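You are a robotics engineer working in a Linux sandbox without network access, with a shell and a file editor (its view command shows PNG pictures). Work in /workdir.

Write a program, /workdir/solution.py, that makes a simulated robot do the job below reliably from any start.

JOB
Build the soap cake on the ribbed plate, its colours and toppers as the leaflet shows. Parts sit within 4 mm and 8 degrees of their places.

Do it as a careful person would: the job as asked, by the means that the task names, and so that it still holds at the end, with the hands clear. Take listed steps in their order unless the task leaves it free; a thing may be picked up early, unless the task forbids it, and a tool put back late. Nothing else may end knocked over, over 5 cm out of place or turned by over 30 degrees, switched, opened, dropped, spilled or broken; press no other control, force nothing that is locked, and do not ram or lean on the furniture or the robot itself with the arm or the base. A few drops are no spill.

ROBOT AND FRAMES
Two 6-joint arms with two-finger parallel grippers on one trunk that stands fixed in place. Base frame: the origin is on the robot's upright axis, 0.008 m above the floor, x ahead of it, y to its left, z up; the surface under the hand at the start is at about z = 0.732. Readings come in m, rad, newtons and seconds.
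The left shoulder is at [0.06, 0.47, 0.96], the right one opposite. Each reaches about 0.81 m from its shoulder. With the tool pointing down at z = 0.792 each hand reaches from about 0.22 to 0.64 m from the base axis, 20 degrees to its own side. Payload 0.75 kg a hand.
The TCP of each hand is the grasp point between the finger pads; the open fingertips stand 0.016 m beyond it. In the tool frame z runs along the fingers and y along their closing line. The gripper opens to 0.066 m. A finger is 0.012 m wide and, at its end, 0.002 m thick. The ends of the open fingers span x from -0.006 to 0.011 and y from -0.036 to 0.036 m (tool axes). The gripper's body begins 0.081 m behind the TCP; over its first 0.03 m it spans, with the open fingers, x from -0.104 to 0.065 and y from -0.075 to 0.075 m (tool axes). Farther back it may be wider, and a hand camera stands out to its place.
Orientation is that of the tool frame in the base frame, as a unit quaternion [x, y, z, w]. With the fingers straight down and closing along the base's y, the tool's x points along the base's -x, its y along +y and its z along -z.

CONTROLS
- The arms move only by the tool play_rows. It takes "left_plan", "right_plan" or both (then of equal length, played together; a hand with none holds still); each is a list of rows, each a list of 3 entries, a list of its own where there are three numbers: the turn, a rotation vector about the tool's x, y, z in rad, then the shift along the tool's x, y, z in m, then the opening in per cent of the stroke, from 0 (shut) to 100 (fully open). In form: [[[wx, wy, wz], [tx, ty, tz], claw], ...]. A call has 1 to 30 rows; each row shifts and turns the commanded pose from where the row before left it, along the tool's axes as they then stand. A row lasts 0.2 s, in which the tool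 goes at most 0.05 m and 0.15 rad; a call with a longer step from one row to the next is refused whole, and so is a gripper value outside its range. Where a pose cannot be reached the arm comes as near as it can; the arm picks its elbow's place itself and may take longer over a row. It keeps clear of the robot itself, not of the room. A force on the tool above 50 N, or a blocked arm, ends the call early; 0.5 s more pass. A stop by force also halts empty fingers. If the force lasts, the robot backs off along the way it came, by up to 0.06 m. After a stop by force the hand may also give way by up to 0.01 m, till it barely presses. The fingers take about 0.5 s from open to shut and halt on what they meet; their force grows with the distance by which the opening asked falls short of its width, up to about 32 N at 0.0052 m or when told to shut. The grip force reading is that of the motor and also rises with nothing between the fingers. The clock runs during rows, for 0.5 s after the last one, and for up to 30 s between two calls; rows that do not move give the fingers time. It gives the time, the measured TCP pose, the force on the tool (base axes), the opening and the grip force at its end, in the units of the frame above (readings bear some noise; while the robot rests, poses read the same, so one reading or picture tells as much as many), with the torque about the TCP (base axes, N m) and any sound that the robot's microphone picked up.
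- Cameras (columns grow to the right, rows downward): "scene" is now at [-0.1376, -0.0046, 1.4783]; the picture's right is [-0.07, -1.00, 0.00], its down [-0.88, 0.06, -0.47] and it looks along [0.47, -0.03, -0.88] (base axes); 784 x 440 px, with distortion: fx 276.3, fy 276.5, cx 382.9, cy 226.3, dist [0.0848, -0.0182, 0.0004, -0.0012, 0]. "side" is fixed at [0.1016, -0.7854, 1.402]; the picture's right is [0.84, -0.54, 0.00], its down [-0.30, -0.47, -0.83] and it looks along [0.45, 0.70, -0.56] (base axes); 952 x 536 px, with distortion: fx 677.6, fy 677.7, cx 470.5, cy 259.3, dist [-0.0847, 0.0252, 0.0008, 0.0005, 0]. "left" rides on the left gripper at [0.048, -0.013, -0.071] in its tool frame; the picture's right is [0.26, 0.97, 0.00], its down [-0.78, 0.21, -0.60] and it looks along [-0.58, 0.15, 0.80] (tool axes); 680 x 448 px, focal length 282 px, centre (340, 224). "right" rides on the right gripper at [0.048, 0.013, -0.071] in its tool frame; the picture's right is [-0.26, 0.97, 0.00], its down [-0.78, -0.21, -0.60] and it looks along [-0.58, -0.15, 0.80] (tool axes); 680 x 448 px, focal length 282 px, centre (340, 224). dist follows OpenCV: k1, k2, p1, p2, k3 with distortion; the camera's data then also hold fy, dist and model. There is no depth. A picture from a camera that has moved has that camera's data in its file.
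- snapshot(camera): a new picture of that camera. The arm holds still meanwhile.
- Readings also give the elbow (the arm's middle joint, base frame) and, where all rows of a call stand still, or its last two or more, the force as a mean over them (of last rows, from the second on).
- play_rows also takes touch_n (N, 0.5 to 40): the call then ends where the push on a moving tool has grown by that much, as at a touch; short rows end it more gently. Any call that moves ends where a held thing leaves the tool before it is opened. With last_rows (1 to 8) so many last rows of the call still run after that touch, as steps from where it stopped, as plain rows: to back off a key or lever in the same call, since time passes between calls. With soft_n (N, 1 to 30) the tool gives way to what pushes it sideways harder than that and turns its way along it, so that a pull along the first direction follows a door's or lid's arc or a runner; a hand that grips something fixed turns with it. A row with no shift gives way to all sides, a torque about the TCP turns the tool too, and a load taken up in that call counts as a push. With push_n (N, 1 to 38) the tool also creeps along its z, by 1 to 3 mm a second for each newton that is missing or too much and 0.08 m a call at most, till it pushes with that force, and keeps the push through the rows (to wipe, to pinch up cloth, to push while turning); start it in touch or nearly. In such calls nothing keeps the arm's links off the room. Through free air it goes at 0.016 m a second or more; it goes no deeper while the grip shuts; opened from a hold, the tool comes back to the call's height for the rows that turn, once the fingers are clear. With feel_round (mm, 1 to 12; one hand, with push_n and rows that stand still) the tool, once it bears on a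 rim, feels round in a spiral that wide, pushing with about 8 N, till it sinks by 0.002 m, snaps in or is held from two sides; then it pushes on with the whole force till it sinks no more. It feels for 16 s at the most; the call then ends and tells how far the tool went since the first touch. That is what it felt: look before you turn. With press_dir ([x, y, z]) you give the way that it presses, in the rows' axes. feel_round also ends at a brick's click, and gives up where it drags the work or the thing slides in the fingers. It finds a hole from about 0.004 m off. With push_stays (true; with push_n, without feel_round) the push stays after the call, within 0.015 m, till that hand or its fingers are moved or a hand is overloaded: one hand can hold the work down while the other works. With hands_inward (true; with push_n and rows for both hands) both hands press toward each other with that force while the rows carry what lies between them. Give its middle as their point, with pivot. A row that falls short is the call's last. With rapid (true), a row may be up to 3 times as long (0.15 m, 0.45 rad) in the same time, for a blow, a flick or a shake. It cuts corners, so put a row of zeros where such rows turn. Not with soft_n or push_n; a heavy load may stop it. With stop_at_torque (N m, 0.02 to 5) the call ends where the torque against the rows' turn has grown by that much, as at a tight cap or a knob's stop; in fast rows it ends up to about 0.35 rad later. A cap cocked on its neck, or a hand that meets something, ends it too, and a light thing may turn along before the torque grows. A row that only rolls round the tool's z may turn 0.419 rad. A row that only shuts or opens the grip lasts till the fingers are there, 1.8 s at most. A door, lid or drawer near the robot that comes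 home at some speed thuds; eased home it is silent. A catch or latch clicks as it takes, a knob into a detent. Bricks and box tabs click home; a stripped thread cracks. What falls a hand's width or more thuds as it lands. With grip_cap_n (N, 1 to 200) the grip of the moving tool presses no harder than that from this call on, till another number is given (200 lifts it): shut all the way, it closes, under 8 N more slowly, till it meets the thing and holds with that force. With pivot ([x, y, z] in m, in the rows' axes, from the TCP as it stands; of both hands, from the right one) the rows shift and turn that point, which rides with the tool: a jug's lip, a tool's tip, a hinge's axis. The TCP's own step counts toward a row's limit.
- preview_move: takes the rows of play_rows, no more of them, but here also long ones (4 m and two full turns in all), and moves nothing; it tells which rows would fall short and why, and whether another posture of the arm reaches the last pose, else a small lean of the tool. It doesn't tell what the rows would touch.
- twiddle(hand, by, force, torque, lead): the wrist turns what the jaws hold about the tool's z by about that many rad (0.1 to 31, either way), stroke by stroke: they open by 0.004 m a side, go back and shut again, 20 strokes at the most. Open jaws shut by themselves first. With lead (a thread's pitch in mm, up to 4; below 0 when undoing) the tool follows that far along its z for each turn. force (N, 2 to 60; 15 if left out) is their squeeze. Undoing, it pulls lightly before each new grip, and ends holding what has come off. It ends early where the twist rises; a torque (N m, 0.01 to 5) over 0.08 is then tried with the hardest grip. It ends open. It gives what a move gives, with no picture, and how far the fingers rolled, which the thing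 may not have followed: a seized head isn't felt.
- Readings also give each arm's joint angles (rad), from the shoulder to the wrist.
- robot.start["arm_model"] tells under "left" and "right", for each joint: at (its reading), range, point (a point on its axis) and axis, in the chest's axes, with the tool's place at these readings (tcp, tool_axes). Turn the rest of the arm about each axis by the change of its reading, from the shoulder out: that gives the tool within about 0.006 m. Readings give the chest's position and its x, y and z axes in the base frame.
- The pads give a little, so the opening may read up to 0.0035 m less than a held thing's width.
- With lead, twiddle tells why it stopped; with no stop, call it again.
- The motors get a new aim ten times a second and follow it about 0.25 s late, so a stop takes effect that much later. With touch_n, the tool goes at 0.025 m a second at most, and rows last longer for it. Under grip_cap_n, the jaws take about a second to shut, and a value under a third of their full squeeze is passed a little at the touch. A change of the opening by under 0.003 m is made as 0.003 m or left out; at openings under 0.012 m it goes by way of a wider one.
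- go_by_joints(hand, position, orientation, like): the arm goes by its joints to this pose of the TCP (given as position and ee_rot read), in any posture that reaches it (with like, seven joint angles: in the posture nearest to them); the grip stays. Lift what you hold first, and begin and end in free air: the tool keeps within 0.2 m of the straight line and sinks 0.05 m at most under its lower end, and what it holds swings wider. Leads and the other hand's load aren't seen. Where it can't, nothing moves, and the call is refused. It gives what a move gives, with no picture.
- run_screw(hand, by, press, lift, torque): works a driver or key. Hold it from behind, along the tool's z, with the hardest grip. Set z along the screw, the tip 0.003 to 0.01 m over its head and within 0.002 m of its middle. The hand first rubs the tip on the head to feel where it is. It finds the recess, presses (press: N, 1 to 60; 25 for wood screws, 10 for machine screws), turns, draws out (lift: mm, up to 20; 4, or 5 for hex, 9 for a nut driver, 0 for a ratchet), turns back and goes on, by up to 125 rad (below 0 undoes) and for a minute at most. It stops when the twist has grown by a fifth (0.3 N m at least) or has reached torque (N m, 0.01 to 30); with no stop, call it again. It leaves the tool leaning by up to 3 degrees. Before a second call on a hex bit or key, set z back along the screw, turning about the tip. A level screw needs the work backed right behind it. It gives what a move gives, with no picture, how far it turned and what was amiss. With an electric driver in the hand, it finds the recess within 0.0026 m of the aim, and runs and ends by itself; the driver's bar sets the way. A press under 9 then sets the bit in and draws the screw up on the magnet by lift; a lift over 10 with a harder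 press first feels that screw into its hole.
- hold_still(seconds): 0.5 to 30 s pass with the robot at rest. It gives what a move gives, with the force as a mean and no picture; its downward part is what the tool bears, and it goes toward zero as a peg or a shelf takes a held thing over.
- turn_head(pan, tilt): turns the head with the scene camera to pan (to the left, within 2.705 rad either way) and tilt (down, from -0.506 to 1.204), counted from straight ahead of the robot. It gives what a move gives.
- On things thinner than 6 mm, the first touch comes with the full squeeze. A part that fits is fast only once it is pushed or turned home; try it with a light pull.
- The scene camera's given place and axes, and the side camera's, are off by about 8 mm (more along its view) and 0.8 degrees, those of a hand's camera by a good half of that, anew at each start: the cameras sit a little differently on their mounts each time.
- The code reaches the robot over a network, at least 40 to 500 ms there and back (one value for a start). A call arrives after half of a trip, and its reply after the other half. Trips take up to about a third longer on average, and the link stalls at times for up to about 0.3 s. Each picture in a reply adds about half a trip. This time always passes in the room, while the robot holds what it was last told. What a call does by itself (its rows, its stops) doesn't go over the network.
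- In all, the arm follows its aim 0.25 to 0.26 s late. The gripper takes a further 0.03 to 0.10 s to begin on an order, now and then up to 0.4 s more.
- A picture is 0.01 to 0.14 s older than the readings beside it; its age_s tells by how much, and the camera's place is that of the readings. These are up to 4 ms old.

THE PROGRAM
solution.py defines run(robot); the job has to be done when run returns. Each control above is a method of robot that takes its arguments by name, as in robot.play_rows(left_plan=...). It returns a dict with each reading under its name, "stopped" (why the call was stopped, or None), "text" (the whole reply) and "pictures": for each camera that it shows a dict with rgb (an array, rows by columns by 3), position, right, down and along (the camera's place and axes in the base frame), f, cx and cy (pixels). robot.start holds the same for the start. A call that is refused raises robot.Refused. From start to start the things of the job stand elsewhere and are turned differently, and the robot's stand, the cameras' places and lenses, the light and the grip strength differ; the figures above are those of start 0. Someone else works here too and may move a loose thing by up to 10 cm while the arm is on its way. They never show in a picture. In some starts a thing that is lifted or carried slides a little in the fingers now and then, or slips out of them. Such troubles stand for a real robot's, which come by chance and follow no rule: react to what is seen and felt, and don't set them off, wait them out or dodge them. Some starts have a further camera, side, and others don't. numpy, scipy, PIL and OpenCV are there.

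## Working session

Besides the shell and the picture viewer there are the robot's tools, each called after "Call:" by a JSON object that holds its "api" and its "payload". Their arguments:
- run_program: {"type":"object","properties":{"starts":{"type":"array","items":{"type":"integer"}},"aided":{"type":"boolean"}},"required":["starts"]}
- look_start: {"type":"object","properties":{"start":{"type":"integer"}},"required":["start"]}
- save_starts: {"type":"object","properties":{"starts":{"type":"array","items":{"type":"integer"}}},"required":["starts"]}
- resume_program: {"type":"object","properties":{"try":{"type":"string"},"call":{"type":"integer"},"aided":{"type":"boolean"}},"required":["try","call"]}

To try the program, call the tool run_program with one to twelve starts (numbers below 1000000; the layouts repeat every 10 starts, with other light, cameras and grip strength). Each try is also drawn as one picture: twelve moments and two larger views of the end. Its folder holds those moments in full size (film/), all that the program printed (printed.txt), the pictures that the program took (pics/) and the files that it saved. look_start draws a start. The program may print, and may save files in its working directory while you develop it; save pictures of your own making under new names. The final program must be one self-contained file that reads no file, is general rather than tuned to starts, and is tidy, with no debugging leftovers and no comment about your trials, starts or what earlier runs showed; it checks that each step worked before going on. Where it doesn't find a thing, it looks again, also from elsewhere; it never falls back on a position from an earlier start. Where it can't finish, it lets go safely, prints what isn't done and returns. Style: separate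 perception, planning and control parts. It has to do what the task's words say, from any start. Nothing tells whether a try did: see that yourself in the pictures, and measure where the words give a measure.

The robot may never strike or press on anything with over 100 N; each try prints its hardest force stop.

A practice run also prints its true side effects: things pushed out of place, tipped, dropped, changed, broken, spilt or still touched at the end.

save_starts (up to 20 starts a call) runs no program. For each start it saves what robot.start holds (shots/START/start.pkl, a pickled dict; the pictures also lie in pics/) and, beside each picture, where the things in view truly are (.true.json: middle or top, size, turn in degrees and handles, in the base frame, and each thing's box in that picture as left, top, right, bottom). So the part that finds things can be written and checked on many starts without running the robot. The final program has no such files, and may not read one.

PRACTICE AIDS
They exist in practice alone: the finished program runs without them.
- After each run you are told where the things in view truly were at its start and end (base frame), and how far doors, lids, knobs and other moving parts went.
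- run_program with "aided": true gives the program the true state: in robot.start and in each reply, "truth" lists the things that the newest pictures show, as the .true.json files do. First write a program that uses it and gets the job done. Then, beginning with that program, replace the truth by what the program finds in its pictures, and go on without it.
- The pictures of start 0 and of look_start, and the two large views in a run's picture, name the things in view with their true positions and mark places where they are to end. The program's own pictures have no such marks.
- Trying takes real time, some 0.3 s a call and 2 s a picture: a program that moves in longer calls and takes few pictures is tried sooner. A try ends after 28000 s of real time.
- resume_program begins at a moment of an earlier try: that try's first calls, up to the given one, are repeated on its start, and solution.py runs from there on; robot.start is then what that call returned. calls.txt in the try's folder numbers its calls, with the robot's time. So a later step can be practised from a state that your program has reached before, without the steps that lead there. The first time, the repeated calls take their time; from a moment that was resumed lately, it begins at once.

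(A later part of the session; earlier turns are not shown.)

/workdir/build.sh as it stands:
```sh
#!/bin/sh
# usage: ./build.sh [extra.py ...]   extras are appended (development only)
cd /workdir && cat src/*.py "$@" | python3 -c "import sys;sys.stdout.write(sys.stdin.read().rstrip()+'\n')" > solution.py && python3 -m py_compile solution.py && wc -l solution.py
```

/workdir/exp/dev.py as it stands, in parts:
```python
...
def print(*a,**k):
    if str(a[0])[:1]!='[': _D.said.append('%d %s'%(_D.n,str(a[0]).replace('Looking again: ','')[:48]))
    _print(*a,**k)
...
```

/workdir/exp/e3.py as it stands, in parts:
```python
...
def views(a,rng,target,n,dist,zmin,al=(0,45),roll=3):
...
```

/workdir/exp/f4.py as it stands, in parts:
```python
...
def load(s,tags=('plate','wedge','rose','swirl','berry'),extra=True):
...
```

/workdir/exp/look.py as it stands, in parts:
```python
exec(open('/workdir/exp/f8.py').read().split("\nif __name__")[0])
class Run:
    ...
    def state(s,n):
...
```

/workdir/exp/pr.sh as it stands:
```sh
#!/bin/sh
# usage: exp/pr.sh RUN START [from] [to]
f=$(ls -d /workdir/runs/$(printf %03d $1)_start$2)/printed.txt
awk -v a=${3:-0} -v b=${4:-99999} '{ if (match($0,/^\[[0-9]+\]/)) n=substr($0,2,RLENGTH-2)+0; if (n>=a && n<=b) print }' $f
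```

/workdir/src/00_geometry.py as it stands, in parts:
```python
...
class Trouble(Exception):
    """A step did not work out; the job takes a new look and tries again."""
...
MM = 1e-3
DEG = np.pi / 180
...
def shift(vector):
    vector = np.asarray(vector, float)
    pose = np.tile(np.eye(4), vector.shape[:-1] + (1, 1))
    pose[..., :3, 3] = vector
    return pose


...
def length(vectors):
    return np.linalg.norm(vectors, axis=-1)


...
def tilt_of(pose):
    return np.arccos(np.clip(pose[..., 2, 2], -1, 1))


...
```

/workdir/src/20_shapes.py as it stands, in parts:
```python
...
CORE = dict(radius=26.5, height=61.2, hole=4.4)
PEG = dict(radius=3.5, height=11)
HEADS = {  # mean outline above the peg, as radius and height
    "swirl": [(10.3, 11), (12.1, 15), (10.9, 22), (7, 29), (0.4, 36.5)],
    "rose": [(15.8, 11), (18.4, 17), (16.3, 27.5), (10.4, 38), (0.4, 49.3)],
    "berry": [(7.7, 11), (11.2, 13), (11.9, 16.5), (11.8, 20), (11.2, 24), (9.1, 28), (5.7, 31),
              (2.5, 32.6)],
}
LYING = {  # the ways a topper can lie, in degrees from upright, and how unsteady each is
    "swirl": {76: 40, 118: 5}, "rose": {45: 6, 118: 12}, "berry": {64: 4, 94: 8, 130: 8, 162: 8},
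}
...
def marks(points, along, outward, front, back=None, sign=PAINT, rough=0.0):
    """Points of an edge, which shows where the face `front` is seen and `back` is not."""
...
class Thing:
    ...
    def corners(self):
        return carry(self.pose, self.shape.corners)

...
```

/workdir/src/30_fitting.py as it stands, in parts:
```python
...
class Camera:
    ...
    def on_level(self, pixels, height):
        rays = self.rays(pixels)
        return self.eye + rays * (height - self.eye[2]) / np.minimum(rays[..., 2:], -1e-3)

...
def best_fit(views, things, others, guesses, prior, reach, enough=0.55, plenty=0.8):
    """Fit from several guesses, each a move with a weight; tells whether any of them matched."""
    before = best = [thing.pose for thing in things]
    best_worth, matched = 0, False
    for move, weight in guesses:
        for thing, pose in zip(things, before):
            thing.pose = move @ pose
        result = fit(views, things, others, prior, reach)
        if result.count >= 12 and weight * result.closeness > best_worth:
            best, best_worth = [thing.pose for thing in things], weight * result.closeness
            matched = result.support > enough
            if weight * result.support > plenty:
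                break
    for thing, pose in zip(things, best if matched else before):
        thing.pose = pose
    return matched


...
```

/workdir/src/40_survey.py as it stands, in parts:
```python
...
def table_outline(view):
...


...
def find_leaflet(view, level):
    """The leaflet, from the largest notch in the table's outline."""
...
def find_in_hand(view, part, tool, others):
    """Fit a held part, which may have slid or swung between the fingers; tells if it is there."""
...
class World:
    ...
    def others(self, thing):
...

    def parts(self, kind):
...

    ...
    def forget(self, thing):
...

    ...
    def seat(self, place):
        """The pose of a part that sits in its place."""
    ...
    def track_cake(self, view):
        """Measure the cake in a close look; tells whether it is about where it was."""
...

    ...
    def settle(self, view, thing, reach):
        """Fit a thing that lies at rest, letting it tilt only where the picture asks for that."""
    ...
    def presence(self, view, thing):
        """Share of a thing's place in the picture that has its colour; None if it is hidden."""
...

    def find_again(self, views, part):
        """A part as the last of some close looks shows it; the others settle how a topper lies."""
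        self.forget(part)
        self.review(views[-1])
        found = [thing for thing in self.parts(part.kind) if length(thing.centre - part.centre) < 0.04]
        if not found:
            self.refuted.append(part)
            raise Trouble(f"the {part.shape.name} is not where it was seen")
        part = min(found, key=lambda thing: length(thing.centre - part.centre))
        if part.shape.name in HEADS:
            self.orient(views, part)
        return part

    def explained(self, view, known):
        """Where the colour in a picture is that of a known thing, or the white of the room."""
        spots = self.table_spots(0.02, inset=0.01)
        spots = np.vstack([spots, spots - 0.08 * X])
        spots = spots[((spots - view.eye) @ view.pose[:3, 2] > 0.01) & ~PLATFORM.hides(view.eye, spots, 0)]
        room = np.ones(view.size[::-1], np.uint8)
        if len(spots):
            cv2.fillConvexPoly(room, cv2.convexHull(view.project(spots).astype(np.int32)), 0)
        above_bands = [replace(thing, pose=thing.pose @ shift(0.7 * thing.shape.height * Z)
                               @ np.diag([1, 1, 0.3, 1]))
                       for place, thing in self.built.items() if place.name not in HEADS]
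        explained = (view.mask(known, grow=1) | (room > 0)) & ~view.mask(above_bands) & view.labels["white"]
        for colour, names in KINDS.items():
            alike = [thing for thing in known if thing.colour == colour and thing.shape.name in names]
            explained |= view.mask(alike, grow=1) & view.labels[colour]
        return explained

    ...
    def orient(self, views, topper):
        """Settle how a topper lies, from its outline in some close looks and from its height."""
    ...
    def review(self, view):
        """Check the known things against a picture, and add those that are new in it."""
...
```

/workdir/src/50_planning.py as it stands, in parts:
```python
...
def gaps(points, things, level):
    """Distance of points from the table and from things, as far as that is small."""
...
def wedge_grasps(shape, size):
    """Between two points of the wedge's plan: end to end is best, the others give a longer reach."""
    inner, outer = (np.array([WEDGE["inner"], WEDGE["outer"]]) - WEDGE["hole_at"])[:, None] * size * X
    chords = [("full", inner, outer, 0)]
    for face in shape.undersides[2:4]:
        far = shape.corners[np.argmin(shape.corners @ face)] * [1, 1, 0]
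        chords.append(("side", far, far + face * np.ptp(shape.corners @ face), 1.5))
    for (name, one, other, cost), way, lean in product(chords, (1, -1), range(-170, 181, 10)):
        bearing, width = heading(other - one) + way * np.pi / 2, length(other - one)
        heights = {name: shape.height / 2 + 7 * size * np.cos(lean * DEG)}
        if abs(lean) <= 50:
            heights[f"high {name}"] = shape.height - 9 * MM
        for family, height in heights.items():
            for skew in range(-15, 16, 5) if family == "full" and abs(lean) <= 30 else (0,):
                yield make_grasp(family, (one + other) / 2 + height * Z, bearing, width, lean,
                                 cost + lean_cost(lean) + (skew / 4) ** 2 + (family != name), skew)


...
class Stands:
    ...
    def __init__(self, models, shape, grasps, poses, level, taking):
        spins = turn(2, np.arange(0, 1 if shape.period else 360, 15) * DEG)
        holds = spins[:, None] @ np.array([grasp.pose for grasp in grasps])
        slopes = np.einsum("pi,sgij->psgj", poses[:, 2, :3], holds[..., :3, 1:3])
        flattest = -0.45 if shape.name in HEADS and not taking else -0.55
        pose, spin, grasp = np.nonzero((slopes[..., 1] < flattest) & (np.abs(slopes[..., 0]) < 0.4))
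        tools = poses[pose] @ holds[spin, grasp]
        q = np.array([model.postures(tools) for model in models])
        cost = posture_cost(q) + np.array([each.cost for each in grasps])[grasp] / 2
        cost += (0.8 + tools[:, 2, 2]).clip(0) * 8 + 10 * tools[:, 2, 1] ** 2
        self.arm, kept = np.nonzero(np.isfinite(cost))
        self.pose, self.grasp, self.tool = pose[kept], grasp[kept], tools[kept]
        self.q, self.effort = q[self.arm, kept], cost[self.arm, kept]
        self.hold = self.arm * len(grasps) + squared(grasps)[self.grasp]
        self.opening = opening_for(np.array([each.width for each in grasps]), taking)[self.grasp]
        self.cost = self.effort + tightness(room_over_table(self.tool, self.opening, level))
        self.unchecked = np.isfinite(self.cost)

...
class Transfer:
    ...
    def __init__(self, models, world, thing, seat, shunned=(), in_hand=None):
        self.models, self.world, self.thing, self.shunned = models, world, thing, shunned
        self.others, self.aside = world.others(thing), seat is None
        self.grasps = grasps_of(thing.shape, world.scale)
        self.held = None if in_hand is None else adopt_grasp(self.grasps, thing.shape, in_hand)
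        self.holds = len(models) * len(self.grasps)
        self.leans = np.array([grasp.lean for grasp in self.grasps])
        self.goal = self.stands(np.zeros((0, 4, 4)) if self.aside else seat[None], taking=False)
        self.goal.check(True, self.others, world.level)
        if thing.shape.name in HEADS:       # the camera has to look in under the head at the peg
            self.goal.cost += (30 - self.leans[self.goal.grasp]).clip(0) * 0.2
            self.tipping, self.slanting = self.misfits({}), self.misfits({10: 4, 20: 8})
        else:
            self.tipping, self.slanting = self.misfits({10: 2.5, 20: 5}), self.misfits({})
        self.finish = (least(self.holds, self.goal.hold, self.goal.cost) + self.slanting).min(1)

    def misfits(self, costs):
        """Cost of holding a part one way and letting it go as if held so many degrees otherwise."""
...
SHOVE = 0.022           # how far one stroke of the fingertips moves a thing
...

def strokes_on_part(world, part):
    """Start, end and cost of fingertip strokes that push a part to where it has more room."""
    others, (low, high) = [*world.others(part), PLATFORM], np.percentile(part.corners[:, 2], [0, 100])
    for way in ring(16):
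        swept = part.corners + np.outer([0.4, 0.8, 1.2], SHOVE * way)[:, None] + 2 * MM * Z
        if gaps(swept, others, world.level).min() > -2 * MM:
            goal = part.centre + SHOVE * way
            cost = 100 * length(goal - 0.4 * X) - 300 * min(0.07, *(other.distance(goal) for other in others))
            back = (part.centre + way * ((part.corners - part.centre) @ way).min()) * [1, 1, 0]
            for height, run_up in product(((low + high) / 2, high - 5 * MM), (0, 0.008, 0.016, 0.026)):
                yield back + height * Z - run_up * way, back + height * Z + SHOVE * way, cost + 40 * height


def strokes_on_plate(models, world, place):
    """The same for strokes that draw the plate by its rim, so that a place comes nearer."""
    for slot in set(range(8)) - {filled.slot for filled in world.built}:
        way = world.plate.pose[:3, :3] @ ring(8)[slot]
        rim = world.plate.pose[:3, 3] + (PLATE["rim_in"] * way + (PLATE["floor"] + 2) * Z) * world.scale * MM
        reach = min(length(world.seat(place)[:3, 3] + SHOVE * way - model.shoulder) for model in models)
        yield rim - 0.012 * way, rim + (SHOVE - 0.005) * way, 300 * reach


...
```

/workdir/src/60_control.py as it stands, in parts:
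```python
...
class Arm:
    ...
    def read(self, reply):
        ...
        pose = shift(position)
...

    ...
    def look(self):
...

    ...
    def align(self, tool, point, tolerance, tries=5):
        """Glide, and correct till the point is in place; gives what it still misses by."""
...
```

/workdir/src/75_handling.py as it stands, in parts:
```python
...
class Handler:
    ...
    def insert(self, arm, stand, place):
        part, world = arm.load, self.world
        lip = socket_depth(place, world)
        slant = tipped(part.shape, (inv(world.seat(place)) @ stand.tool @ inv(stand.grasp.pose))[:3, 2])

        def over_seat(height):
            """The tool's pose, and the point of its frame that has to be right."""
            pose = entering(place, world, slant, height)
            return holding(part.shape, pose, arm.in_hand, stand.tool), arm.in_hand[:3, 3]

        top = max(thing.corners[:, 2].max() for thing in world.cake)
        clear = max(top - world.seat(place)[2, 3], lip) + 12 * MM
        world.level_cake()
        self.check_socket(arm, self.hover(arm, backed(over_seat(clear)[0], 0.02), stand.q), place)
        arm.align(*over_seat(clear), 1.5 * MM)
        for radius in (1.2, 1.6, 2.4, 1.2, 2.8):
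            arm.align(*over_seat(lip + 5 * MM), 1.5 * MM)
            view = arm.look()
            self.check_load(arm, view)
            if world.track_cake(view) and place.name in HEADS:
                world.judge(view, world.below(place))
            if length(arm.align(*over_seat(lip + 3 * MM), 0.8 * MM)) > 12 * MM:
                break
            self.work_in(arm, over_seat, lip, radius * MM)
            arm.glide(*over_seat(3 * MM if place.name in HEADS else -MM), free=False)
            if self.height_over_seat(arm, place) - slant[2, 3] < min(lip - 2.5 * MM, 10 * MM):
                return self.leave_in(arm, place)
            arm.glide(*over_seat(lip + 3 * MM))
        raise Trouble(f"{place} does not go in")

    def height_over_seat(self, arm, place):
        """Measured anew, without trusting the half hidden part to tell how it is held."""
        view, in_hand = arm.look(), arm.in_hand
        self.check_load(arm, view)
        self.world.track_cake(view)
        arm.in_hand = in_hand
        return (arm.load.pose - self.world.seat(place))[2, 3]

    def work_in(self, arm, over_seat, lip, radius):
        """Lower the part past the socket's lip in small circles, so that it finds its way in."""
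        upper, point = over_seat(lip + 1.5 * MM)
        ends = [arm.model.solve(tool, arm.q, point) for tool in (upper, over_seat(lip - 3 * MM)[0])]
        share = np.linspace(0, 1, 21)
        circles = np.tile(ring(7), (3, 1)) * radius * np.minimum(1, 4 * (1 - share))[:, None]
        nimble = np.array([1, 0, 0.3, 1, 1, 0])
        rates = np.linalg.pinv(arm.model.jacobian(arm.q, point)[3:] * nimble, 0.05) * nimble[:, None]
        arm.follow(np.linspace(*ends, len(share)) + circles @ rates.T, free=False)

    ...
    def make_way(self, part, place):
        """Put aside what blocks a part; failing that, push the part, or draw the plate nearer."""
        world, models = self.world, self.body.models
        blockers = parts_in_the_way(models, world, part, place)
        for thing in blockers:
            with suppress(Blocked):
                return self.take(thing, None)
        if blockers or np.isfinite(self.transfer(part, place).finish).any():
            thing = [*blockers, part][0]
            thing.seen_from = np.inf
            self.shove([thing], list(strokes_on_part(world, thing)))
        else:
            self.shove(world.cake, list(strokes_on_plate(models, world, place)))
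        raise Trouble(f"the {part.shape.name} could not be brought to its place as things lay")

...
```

```bash
cd /workdir; exp/pr.sh 18 8 915 1130 | grep -v -E "align|JUDGE wedge" | cut -c1-130; exp/pr.sh 18 8 | grep STOP | cut -c1-300; python3 exp/look.py 18:8 o 1078-1118
```

```text
[917]     inhand True [-0.3  1.5 -1.   0.5 -0.2 -0.8] sup 0.89 39
[917]     cake [ 0.1  0.1  0.4 -2.6 -0.1  0.5] sup 0.91 264 part [-20.7 -20.8  -0.   11.6  -1.3  53.1]
[922]     inhand True [-0.3  1.9 -0.5  0.3 -0.2 -0.4] sup 0.82 32
[922]     cake [-0.1  0.1  0.   0.1 -0.8 -0.6] sup 0.82 254 part [-21.  -21.3  -0.    1.5   0.   17.5]
[927]     inhand True [  1.4  -0.3 -12.1   9.7  -2.3   4.9] sup 0.86 18
[927]     cake [-0.1 -0.  -0.2  1.4 -0.7 -0.1] sup 0.71 92 part [ -9.1 -19.3  -0.   -0.9   3.5   0.3]
[930]   JUDGE swirl 2 False [ 0.1 -0.   0.   0.1 -1.5  0.6] sup 0.46 37
[933]   JUDGE swirl 2 False [ 0.  -0.1  0.  -1.3 -1.1  0.8] sup 0.26 38
[935]   JUDGE swirl 2 False [-0.  -0.   0.  -2.5  0.   0.5] sup 0.23 40
[940]   JUDGE swirl 2 False [-0.  -0.   0.  -0.4 -3.   1.1] sup 0.38 37
[940] TAKE the white swirl in slot 0 ('white', 'swirl') [0.512 0.079 0.804] tilt 122
[940]   plan None
[950] TAKE the white swirl in slot 0 ('white', 'swirl') [0.513 0.079 0.804] tilt 120
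[950]   plan None
[950]   plan None
[950] SHOVE ('white', 'swirl') [0.513 0.079 0.804] ('left', array([-0.68,  0.83,  1.12, -0.02,  0.84,  0.  ]), array([-0.028, -0.0
Looking again: the swirl could not be brought to its place as things lay.
[963] survey [0.522 0.046 0.744] {'rose': 1, 'berry': 4, 'rack of 4': 1, 'rack of 5': 1, 'swirl': 5}
[966]   JUDGE swirl 4 False [ 0. -0. -0. -0.  0.  0.] sup 0.00 40
[966]   JUDGE swirl 6 False [-0. -0. -0.  0. -0.  0.] sup 0.00 40
[968]   JUDGE swirl 2 False [ 0.  -0.   0.  -0.7 -2.6  0.6] sup 0.07 40
[970]   JUDGE swirl 0 False [-0. -0. -0.  0.  0.  0.] sup 0.00 37
[970] TAKE the white swirl in slot 0 ('white', 'swirl') [0.495 0.073 0.806] tilt 121
[970]   plan left famfull skew0 lean70 cost11.5 q[-0.95  0.74  1.59  1.42  0.6   1.06]
[978]   plan left famfull skew0 lean70 cost11.7 q[-0.91  0.71  1.68  1.69  0.45  0.79]
[990]   grip 20.5
[992]     inhand True [ 0.1  0.5 -0.1  0.6 -0.6 -0.6] sup 0.80 45
[992]   put True left famfull skew0 lean70 cost8.5 q[-0.45  1.1   0.93 -1.23  0.94  1.75]
[995]     inhand True [-0.   1.9  0.4  0.3  0.  -1. ] sup 0.84 47
[995]     cake [-0.5  0.3 -0.9  0.2 -0.1 -0.4] sup 0.99 120 part [13.  -0.9 -0.   1.1 13.4 57.1]
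[998]     inhand True [ 0.3  2.2 -0.9  0.2  0.1 -0.5] sup 0.77 27
[998]     cake [ 0.2 -0.2  0.9 -0.3 -0.8 -0.2] sup 0.84 141 part [12.1  0.8 -0.   0.6  1.1 16. ]
[1004]     inhand True [-0.   1.2  0.3  0.8 -0.1 -0.1] sup 0.78 25
[1004]     cake [ 0.1  0.2  0.5 -0.2  0.1  0.2] sup 0.74 52 part [10.2 -1.  -0.   2.3 -1.5 10.3]
[1007]     inhand True [ 0.1  1.4 -0.3  1.2  0.1  0.2] sup 0.69 34
[1007]     cake [-0.2 -0.1 -0.3 -1.   0.2 -0.1] sup 0.82 106 part [11.6  0.3 -0.   2.   0.2 14.4]
[1012]     inhand True [-0.   0.   0.1  9.6  0.   3.7] sup 0.88 23
[1012]     cake [ 0.5 -0.1 -0.   0.2  0.5 -0.2] sup 0.76 31 part [ 8.8  0.  -0.   4.  -0.6 -0.4]
[1015]   JUDGE swirl 0 False [ 0.1  0.2  0.   0.4 -0.4  1.5] sup 0.32 37
[1020]   JUDGE swirl 0 False [ 0.2 -0.1 -0.  -0.4 -2.4 -1.2] sup 0.11 37
[1025]   JUDGE swirl 0 False [-0.   0.   0.   0.3  1.1 -0.1] sup 0.07 40
[1030]   JUDGE swirl 0 False [ 0.1 -0.   0.  -0.  -0.5 -0.3] sup 0.17 36
[1030] TAKE the white swirl in slot 0 ('white', 'swirl') [0.382 0.302 0.755] tilt 113
[1030]   plan left famfull skew0 lean80 cost12.4 q[-0.45  0.8   1.49 -0.07  1.44 -0.07]
[1038]   plan left famfull skew0 lean70 cost8.7 q[-0.44  0.86  1.41 -0.07  1.53 -0.09]
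[1049]   grip 20.2
[1051]     inhand True [-0.1  2.4  0.4  0.3 -0.5 -0.4] sup 0.96 54
[1051]   put True left famfull skew0 lean70 cost8.4 q[-0.45  1.1   0.94 -1.22  0.92  1.74]
[1054]     inhand True [-0.   2.4 -0.1  0.3 -0.1 -0.6] sup 0.89 48
[1054]     cake [-0.5  0.1 -1.9 -0.6 -1.7 -0.9] sup 0.89 101 part [13.  -0.5 -0.   1.3 15.6 58.9]
[1057]     inhand True [ 0.   0.2 -0.3  1.9 -0.  -0. ] sup 0.75 41
[1057]     cake [ 0.3  0.1  1.  -0.4  0.9  0.4] sup 0.84 94 part [ 9.9 -0.  -0.   0.5 -0.4 14.6]
[1065]     inhand True [ 0.  -0.3 -0.1  9.4 -0.2  4.2] sup 0.88 23
[1065]     cake [-0.2 -0.4  0.2 -0.3 -1.  -0.1] sup 0.76 44 part [ 9.5  0.2 -0.   2.3 -0.4 -1.3]
[1068]   JUDGE swirl 0 False [-0.  -0.3 -0.  -0.8  0.2 -0.5] sup 0.52 29
[1071]   JUDGE swirl 0 False [-0.   0.1 -0.   0.2  1.1 -0.1] sup 0.12 40
[1073]   JUDGE swirl 0 False [ 0.  -0.  -0.  -0.   0.7 -0.2] sup 0.08 38
[1078]   JUDGE swirl 0 False [-0.   0.1 -0.   1.5 -2.5 -0.2] sup 0.16 37
[1078] TAKE the white swirl in slot 6 ('white', 'swirl') [0.577 0.038 0.811] tilt 15
[1078]   plan left famfull skew0 lean30 cost2.2 q[-0.83  0.95  1.05  0.8   0.61 -1.11]
Looking again: the swirl is not where it was seen.
[1088] survey [0.521 0.046 0.744] {'rose': 1, 'berry': 4, 'rack of 4': 1, 'rack of 5': 1, 'swirl': 3}
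[1091]   JUDGE swirl 0 False [ 0.  -0.   0.  -0.5 -0.5 -0. ] sup 0.22 37
[1091]   JUDGE swirl 2 False [-0.1 -0.  -0.  -0.3  0.8 -0.2] sup 0.06 32
[1091]   JUDGE swirl 4 False [-0. -0. -0. -0. -0. -0.] sup 0.00 36
[1091]   JUDGE swirl 6 False [ 0.   0.  -0.  -0.   0.1  0. ] sup 0.03 33
[1091] TAKE the white swirl in slot 2 ('white', 'swirl') [ 0.635 -0.063  0.755] tilt 116
[1091]   plan right famfull skew0 lean-150 cost28.9 q[ 0.71  1.18  0.72 -0.44  0.71 -2.09]
[1101]   plan None
Looking again: the swirl is not where it was seen.
[1111] survey [0.521 0.047 0.744] {'rose': 1, 'berry': 4, 'rack of 4': 1, 'rack of 5': 1, 'swirl': 3}
[1114]   JUDGE swirl 2 False [-0.  0.  0.  0.  0.  0.] sup 0.00 40
[1114]   JUDGE swirl 4 False [ 0.  0.  0. -0. -0.  0.] sup 0.00 40
[1114]   JUDGE swirl 6 False [ 0.   0.1 -0.  -1.3  3.5  0.7] sup 0.03 40
[1116]   JUDGE swirl 0 False [-0.   0.   0.   0.1  0.4 -0.1] sup 0.08 37
[1116] TAKE the white swirl in slot 0 ('white', 'swirl') [0.578 0.039 0.811] tilt 10
[1116]   plan left famfull skew0 lean30 cost1.5 q[-0.7   0.92  1.05  0.04  0.53 -0.37]
Looking again: the swirl is not where it was seen.
[1123] survey [0.521 0.047 0.745] {'rose': 1, 'berry': 4, 'rack of 4': 1, 'rack of 5': 1, 'swirl': 3}
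[1127]   JUDGE swirl 0 False [ 0.  -0.  -0.  -0.1  1.1 -0.3] sup 0.05 37
[1127]   JUDGE swirl 2 False [0. 0. 0. 0. 0. 0.] sup 0.00 40
[1127]   JUDGE swirl 4 False [ 0. -0. -0.  0.  0.  0.] sup 0.00 40
[1130]   JUDGE swirl 6 False [-0.  0. -0.  0.  0.  0.] sup 0.00 40
Stopping: there is no headway after many tries. Not done: the white swirl in slot 0, the white swirl in slot 2, the white swirl in
[96] STOP stopped in row 7 (right hand): the held thing left the tool; the commanded pose is now the measured one
[148] STOP stopped in row 22 (left hand): the held thing left the tool; the commanded pose is now the measured one
```

View /workdir/view/a.png

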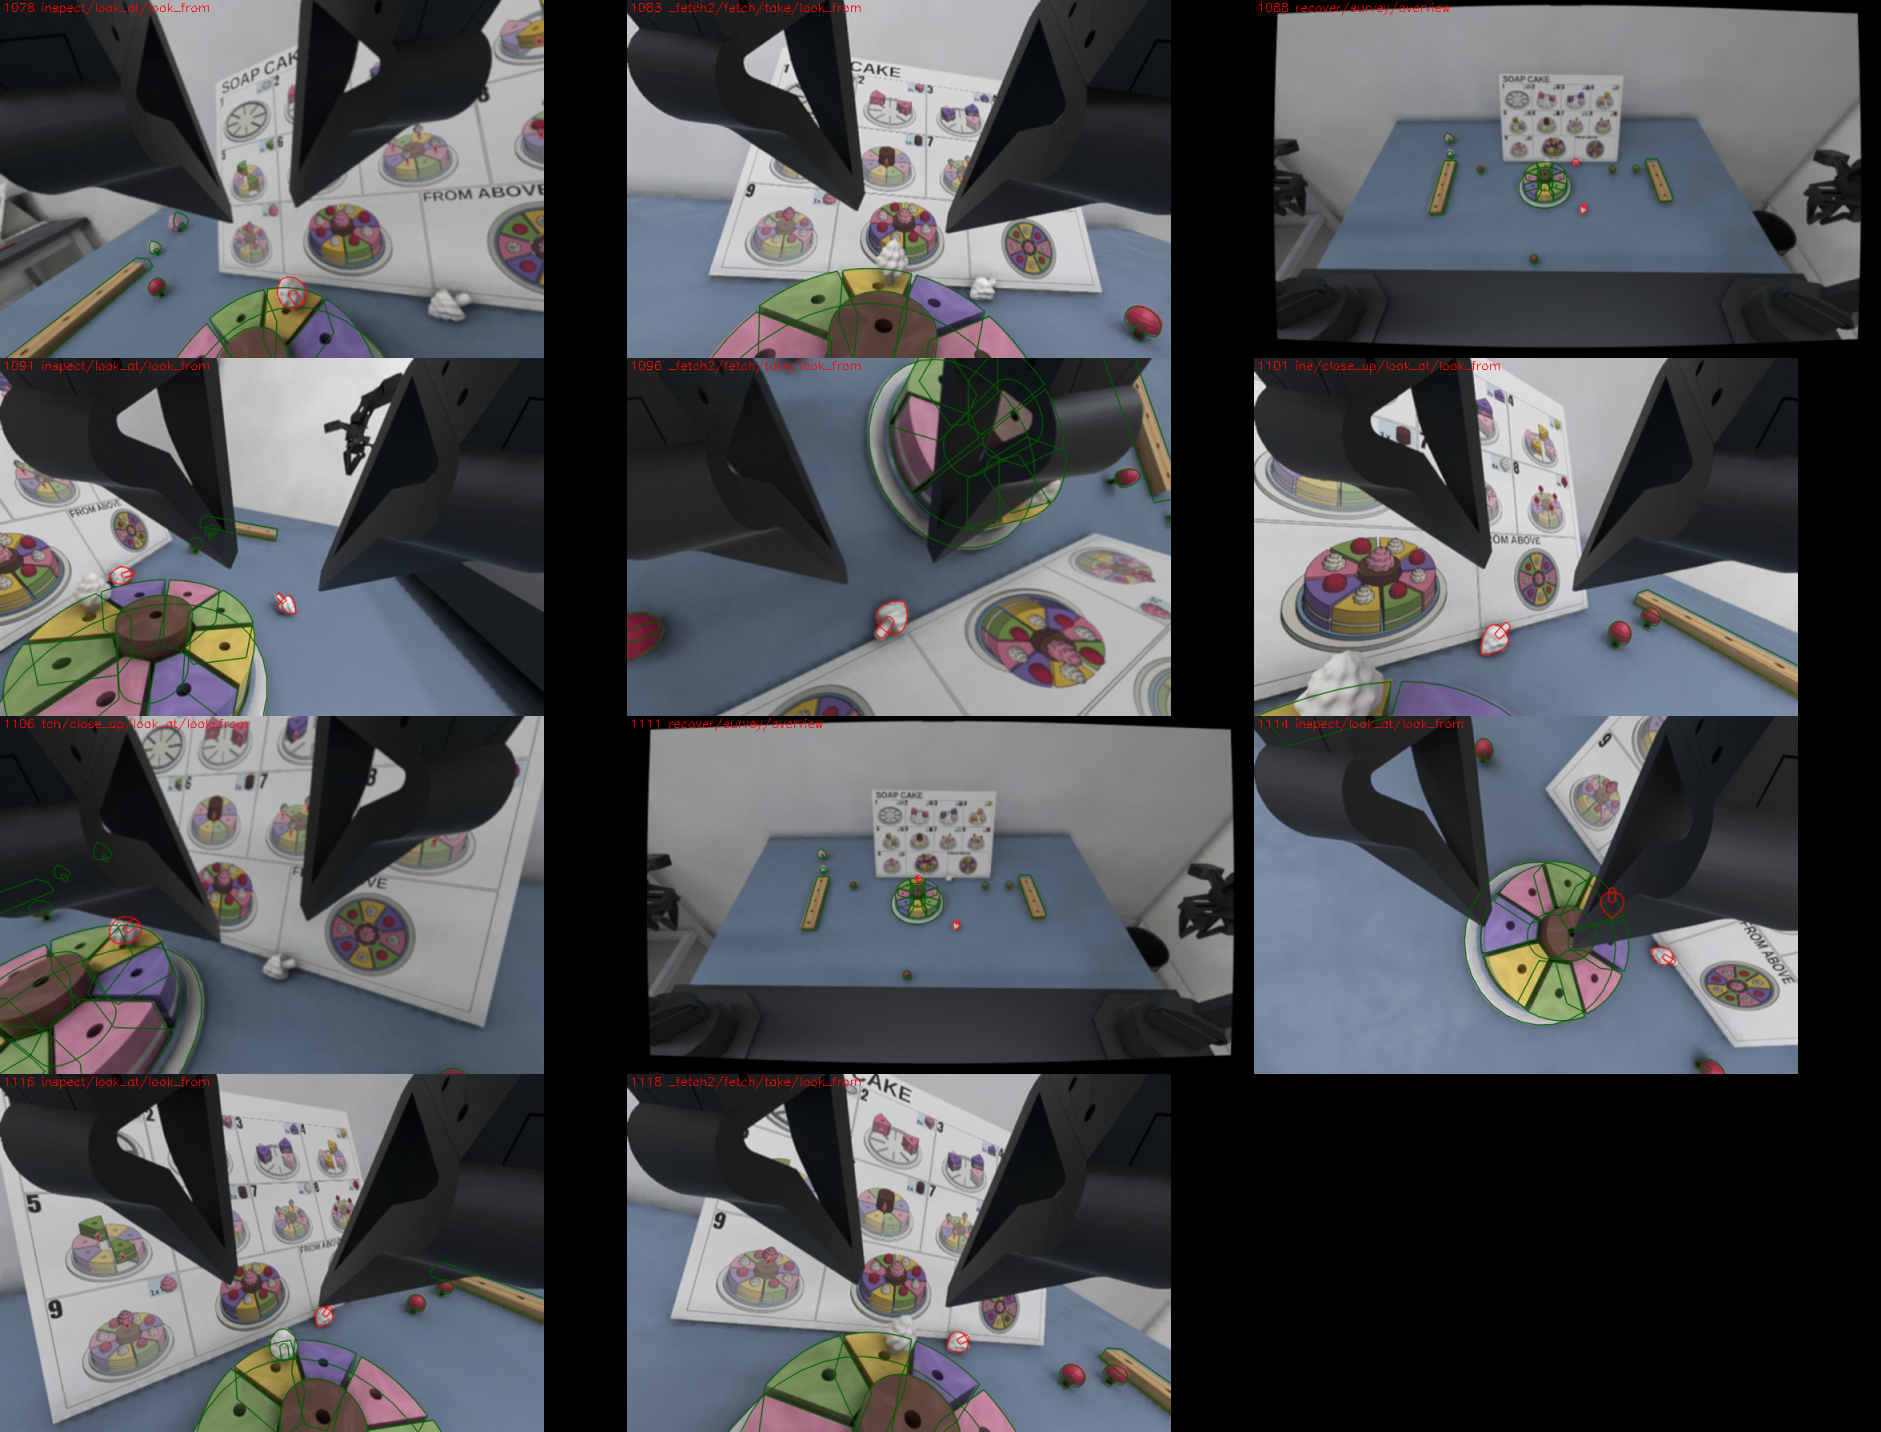

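```bash
cd /workdir; exp/pr.sh 14 25 435 520 | grep -v -E "align|JUDGE wedge|inhand|cake" | cut -c1-130; python3 exp/look.py 14:25 o 436-441 492-495 502-505
```

```text
[435]   JUDGE swirl 0 True [ 0.1 -0.1 -0.   0.8  0.3 -0.1] sup 0.95 37
[435] TAKE the white swirl in slot 2 ('white', 'swirl') [0.721 0.207 0.758] tilt 0
[435]   plan left famfull skew0 lean50 cost6.3 q[-0.26  1.19  0.81 -0.9   0.56  1.26]
Looking again: the swirl is not where it was seen.
[445] survey [ 0.495 -0.036  0.739] {'berry': 4, 'rose': 1, 'rack of 4': 1, 'swirl': 1, 'rack of 5': 1}
[449]   JUDGE swirl 2 False [-0.  0.  0. -0.  0.  0.] sup 0.00 25
[449]   JUDGE swirl 4 False [ 0. -0. -0.  0.  0.  0.] sup 0.00 40
[449] TAKE the white swirl in slot 4 ('white', 'swirl') [0.578 0.224 0.758] tilt 0
[449]   plan left famfull skew0 lean30 cost1.1 q[-0.33  0.8   1.44 -0.61  0.58  1.21]
[461]   grip 23.0
[463]   put True left famfull skew0 lean30 cost1.0 q[-0.92  0.82  1.22 -0.08  0.57  0.21]
[478]   JUDGE swirl 4 True [ 0.3 -0.3  0.   0.2  0.  -0.2] sup 1.00 37
[482] survey [ 0.494 -0.036  0.739] {'berry': 4, 'rose': 1, 'rack of 4': 1, 'rack of 5': 1}
[491] TAKE the white swirl in slot 2 ('white', 'swirl') [0.723 0.206 0.758] tilt 0
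[491]   plan left famfull skew0 lean45 cost6.6 q[-0.28  1.2   0.73 -0.64  0.6   0.97]
Looking again: the swirl is not where it was seen.
[498] survey [ 0.494 -0.036  0.739] {'rose': 1, 'berry': 4, 'rack of 4': 1, 'rack of 5': 1}
[501]   JUDGE swirl 2 False [-0. -0. -0.  0. -0. -0.] sup 0.00 40
[501] TAKE the white swirl in slot 2 ('white', 'swirl') [0.722 0.207 0.758] tilt 0
[501]   plan left famfull skew0 lean50 cost5.1 q[-0.29  1.14  0.91 -0.87  0.41  1.15]
Looking again: the swirl is not where it was seen.
[509] survey [ 0.494 -0.036  0.74 ] {'rose': 1, 'berry': 4, 'rack of 4': 1, 'rack of 5': 1}
[512]   JUDGE swirl 2 False [-0.2 -0.1 -0.  -0.2  0.7 -0.4] sup 0.05 39
[512] TAKE the white swirl in slot 2 ('white', 'swirl') [0.723 0.206 0.758] tilt 0
[512]   plan left famfull skew0 lean45 cost7.7 q[-0.29  1.18  0.78 -0.61  0.54  0.91]
```

View /workdir/view/a.png

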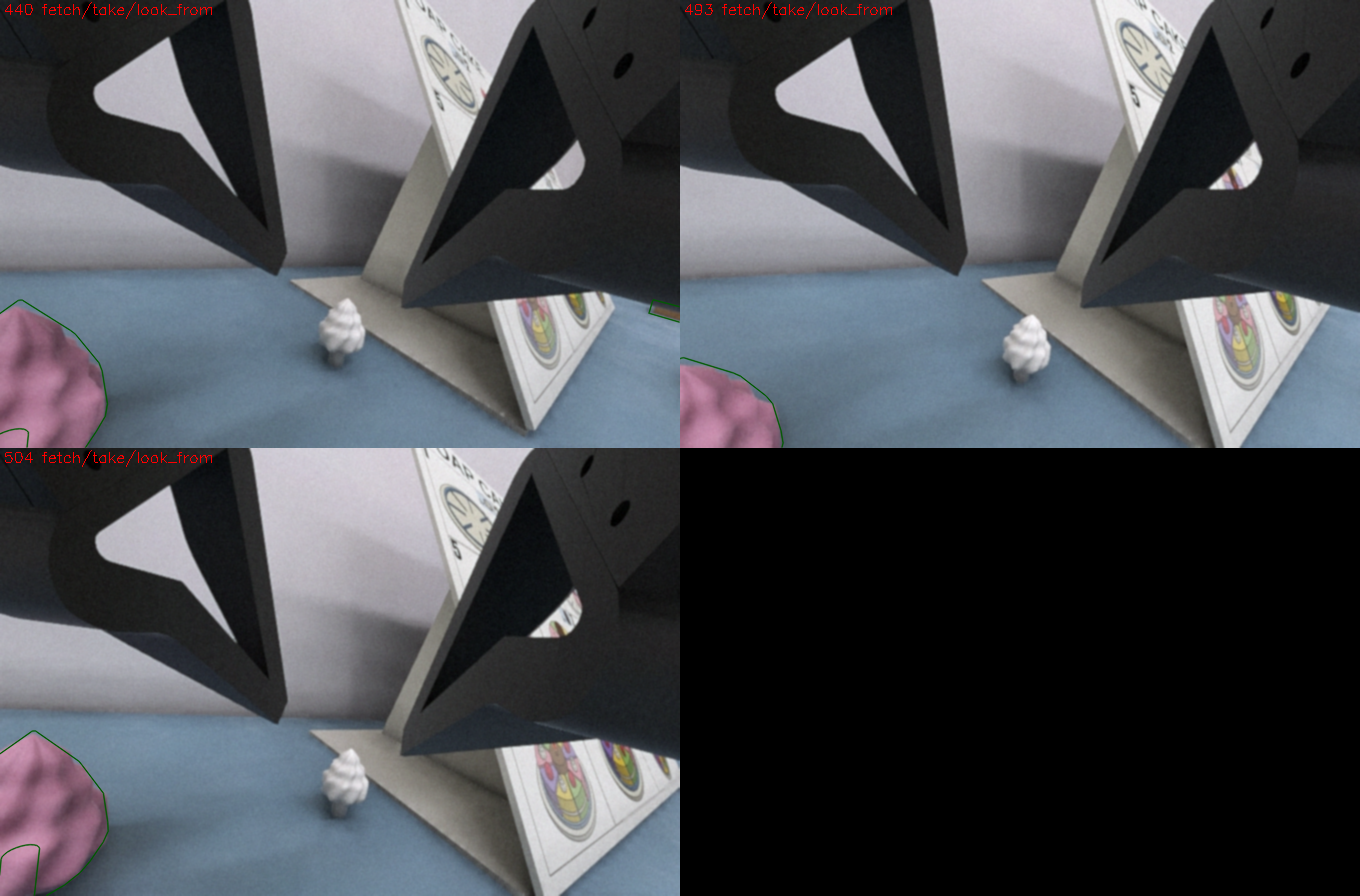

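```bash
cd /workdir; cat > /tmp/e.py <<'E'
import sys; sys.path.insert(0,'/workdir/exp'); from ed import *
sub('20','PEG = dict(radius=3.5,','PEG = dict(radius=3.92,','{76: 40, 118: 5}','{76: 6, 118: 5}')
sub('30','''        if result.count >= 12 and weight * result.closeness > best_worth:
            best, best_worth = [thing.pose for thing in things], weight * result.closeness
            matched = result.support > enough
''','''        worth = weight * result.closeness * result.shown / (result.shown + 15)
        if result.count >= 12 and worth > best_worth:
            best, best_worth, matched = [thing.pose for thing in things], worth, result.support > enough
''')
cut('40','    def find_again','    def explained','''    def find_again(self, views, part):
        """A part as the last of some close looks shows it; the others settle how a topper lies."""
        self.forget(part)
        self.review(views[-1])
        found = min(self.parts(part.kind), key=lambda thing: length(thing.centre - part.centre), default=None)
        if found and length(found.centre - part.centre) < 0.04:
            if part.shape.name in HEADS:
                self.orient(views, found)
            return found
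        if part.colour == "white":      # against other white things, only its outline shows
            found = replace(part, seen_from=length(part.centre - views[-1].eye))
            self.orient(views, found)
            if self.settle(views[-1], found, 3).support > 0.7 and (self.presence(views[-1], found) or 0) > 0.8:
                self.loose.append(found)
                return found
        self.refuted.append(part)
        raise Trouble(f"the {part.shape.name} is not where it was seen")

''')
sub('50','flattest = -0.45 if','flattest = -0.3 if','self.misfits({10: 4, 20: 8})','self.misfits({10: 2})',
'''    chords = [("full", inner, outer, 0)]
''','''    chords = [("full", inner, outer, 0), ("corners", *shape.corners[shape.corners[:, 1].argsort()[[0, -1]]] * [1, 1, 0], 12)]
''',
'''def strokes_on_part(world, part):''','''def stretch(models, point):
    """How far the nearer arm has to reach out for a point."""
    return min(length((point - model.shoulder)[:2]) for model in models)


def strokes_on_part(models, world, part):''',
'''        if gaps(swept, others, world.level).min() > -2 * MM:
            goal = part.centre + SHOVE * way
''','''        goal = part.centre + SHOVE * way
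        if (gaps(swept, others, world.level).min() > -2 * MM
                and stretch(models, goal) < max(stretch(models, part.centre), 0.7)):
''','''        reach = min(length(world.seat(place)[:3, 3] + SHOVE * way - model.shoulder) for model in models)
        yield rim - 0.012 * way, rim + (SHOVE - 0.005) * way, 300 * reach
''','''        cost = 300 * stretch(models, world.seat(place)[:3, 3] + SHOVE * way)
        yield rim - 0.012 * way, rim + (SHOVE - 0.005) * way, cost
''')
sub('75','strokes_on_part(world, thing)','strokes_on_part(models, world, thing)',
'''            arm.align(*over_seat(lip + 5 * MM), 1.5 * MM)
''','''            eye_over_lip = (over_seat(0)[0] @ arm.model.mount - world.seat(place))[2, 3]
            arm.align(*over_seat(lip + max(5 * MM, 25 * MM - eye_over_lip)), 1.5 * MM)
''')
cut('75','    def height_over_seat','    def work_in','''    def height_over_seat(self, arm, place):
        """The greater of what the hand's pose and the sight of the half hidden part tell."""
        view = arm.look()
        self.world.track_cake(view)
        seen = replace(arm.load)
        find_in_hand(view, seen, arm.tool, self.world.others(arm.load))
        return max(arm.load.pose[2, 3], seen.pose[2, 3]) - self.world.seat(place)[2, 3]

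''')
E
python3 /tmp/e.py; ./build.sh; cat > exp/t8.py <<'E'
exec(open('/workdir/exp/look.py').read().split("\nif __name__")[0])
def full(R,n):
    v,w=R.state(n); k=max(i for i,m in R.marks.items() if m['tool'] is None and 'calibrate' in m['where']); sv,_=R.state(k)
    w.leaflet=find_leaflet(sv,w.level); w.table=sv.on_level(table_outline(sv),w.level); return v,w
if __name__=='__main__':
  ims=[]
  for name,n,c in[('14:25',440,(.721,.207,.758)),('14:25',504,(.721,.207,.758)),('14:25',504,(.77,.17,.758)),('18:8',1083,(.577,.038,.811)),('18:8',1106,(.635,-.063,.762)),('18:8',1118,(.578,.039,.811)),('18:8',1118,(.565,.095,.811)),('18:8',1083,(.565,.095,.811)),('18:8',1106,(.635,-.13,.762))]:
    v,w=full(Run(name),n); p=Thing(w.shapes['swirl'],'white',shift(c-w.shapes['swirl'].centre))
    try: f=w.find_again([v],p); print(name,n,f.centre,tilt_of(f.pose)/DEG)
    except Trouble as e: print(name,n,e)
E
python3 exp/t8.py
```

```text
2705 solution.py
14:25 440 [0.721 0.207 0.758] 0.0
14:25 504 [0.722 0.207 0.758] 8.537736462515939e-07
14:25 504 [0.784 0.169 0.753] 80.85734062292204
18:8 1083 [0.58  0.039 0.81 ] 8.926095252063584
18:8 1106 [ 0.634 -0.065  0.754] 118.20395139672745
18:8 1118 [0.577 0.039 0.811] 2.0369470471568616
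18:8 1118 the swirl is not where it was seen
18:8 1083 the swirl is not where it was seen
18:8 1106 the swirl is not where it was seen
```

```bash
cd /workdir && ls && wc -l src/*.py && cat build.sh && ls exp && ls runs 2>/dev/null | tail -30
```

```text
__pycache__
bak
build.sh
exp
pics
runs
shots
solution.py
src
start0
view
   151 src/00_geometry.py
   154 src/10_armmodel.py
   316 src/20_shapes.py
   276 src/30_fitting.py
    95 src/35_calibration.py
   393 src/40_survey.py
    91 src/45_leaflet.py
   543 src/50_planning.py
   180 src/60_control.py
   146 src/70_scouting.py
   238 src/75_handling.py
   124 src/80_job.py
  2707 total
#!/bin/sh
# usage: ./build.sh [extra.py ...]   extras are appended (development only)
cd /workdir && cat src/*.py "$@" | python3 -c "import sys;sys.stdout.write(sys.stdin.read().rstrip()+'\n')" > solution.py && python3 -m py_compile solution.py && wc -l solution.py
a2.py
a3.py
a4.py
a5.py
a6.py
a7.py
a8.py
base.py
cal.pkl
dev.py
e1.py
e2.py
e3.py
e4.py
e5.py
ed.py
ev.sh
f1.py
f2.py
f3.py
f4.py
f5.py
f6.py
f7.py
f8.py
g1.py
h1.py
h2.py
h3.py
h4.py
h5.py
h6.py
i1.py
i2.py
j1.py
j2.py
j3.py
j4.py
j5.py
k1.py
k2.py
k3.py
k4.py
k5.py
k6.py
k7.py
lay0.pkl
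lay1.pkl
lay2.pkl
lay3.pkl
lay4.pkl
lay5.pkl
lay6.pkl
lay7.pkl
lay8.pkl
lay9.pkl
lib.py
look.py
m1.py
m2.py
mock.py
mocks.sh
mont.py
pr.sh
s1.py
s2.py
s3.py
s4.py
s5.py
s6.py
s7.py
s8.py
s9.py
scene0.pkl
scene3.pkl
scene7.pkl
spot.py
t1.py
t2.py
t3.py
t4.py
t5.py
t6.py
t7.py
t8.py
tex.png
tr.py
views.pkl
vis0.py
x1.py
x2.py
x3.py
x_reach.py
012_start14
012_start16
012_start17
012_start19
013_start0
013_start2
013_start9
014_start21
014_start22
014_start23
014_start24
014_start25
014_start26
014_start27
014_start28
015_start18
015_start3
015_start9
016_start0
016_start3
016_start5
016_start8
017_start0
017_start7
017_start8
017_start9
018_start0
018_start7
018_start8
018_start9
```

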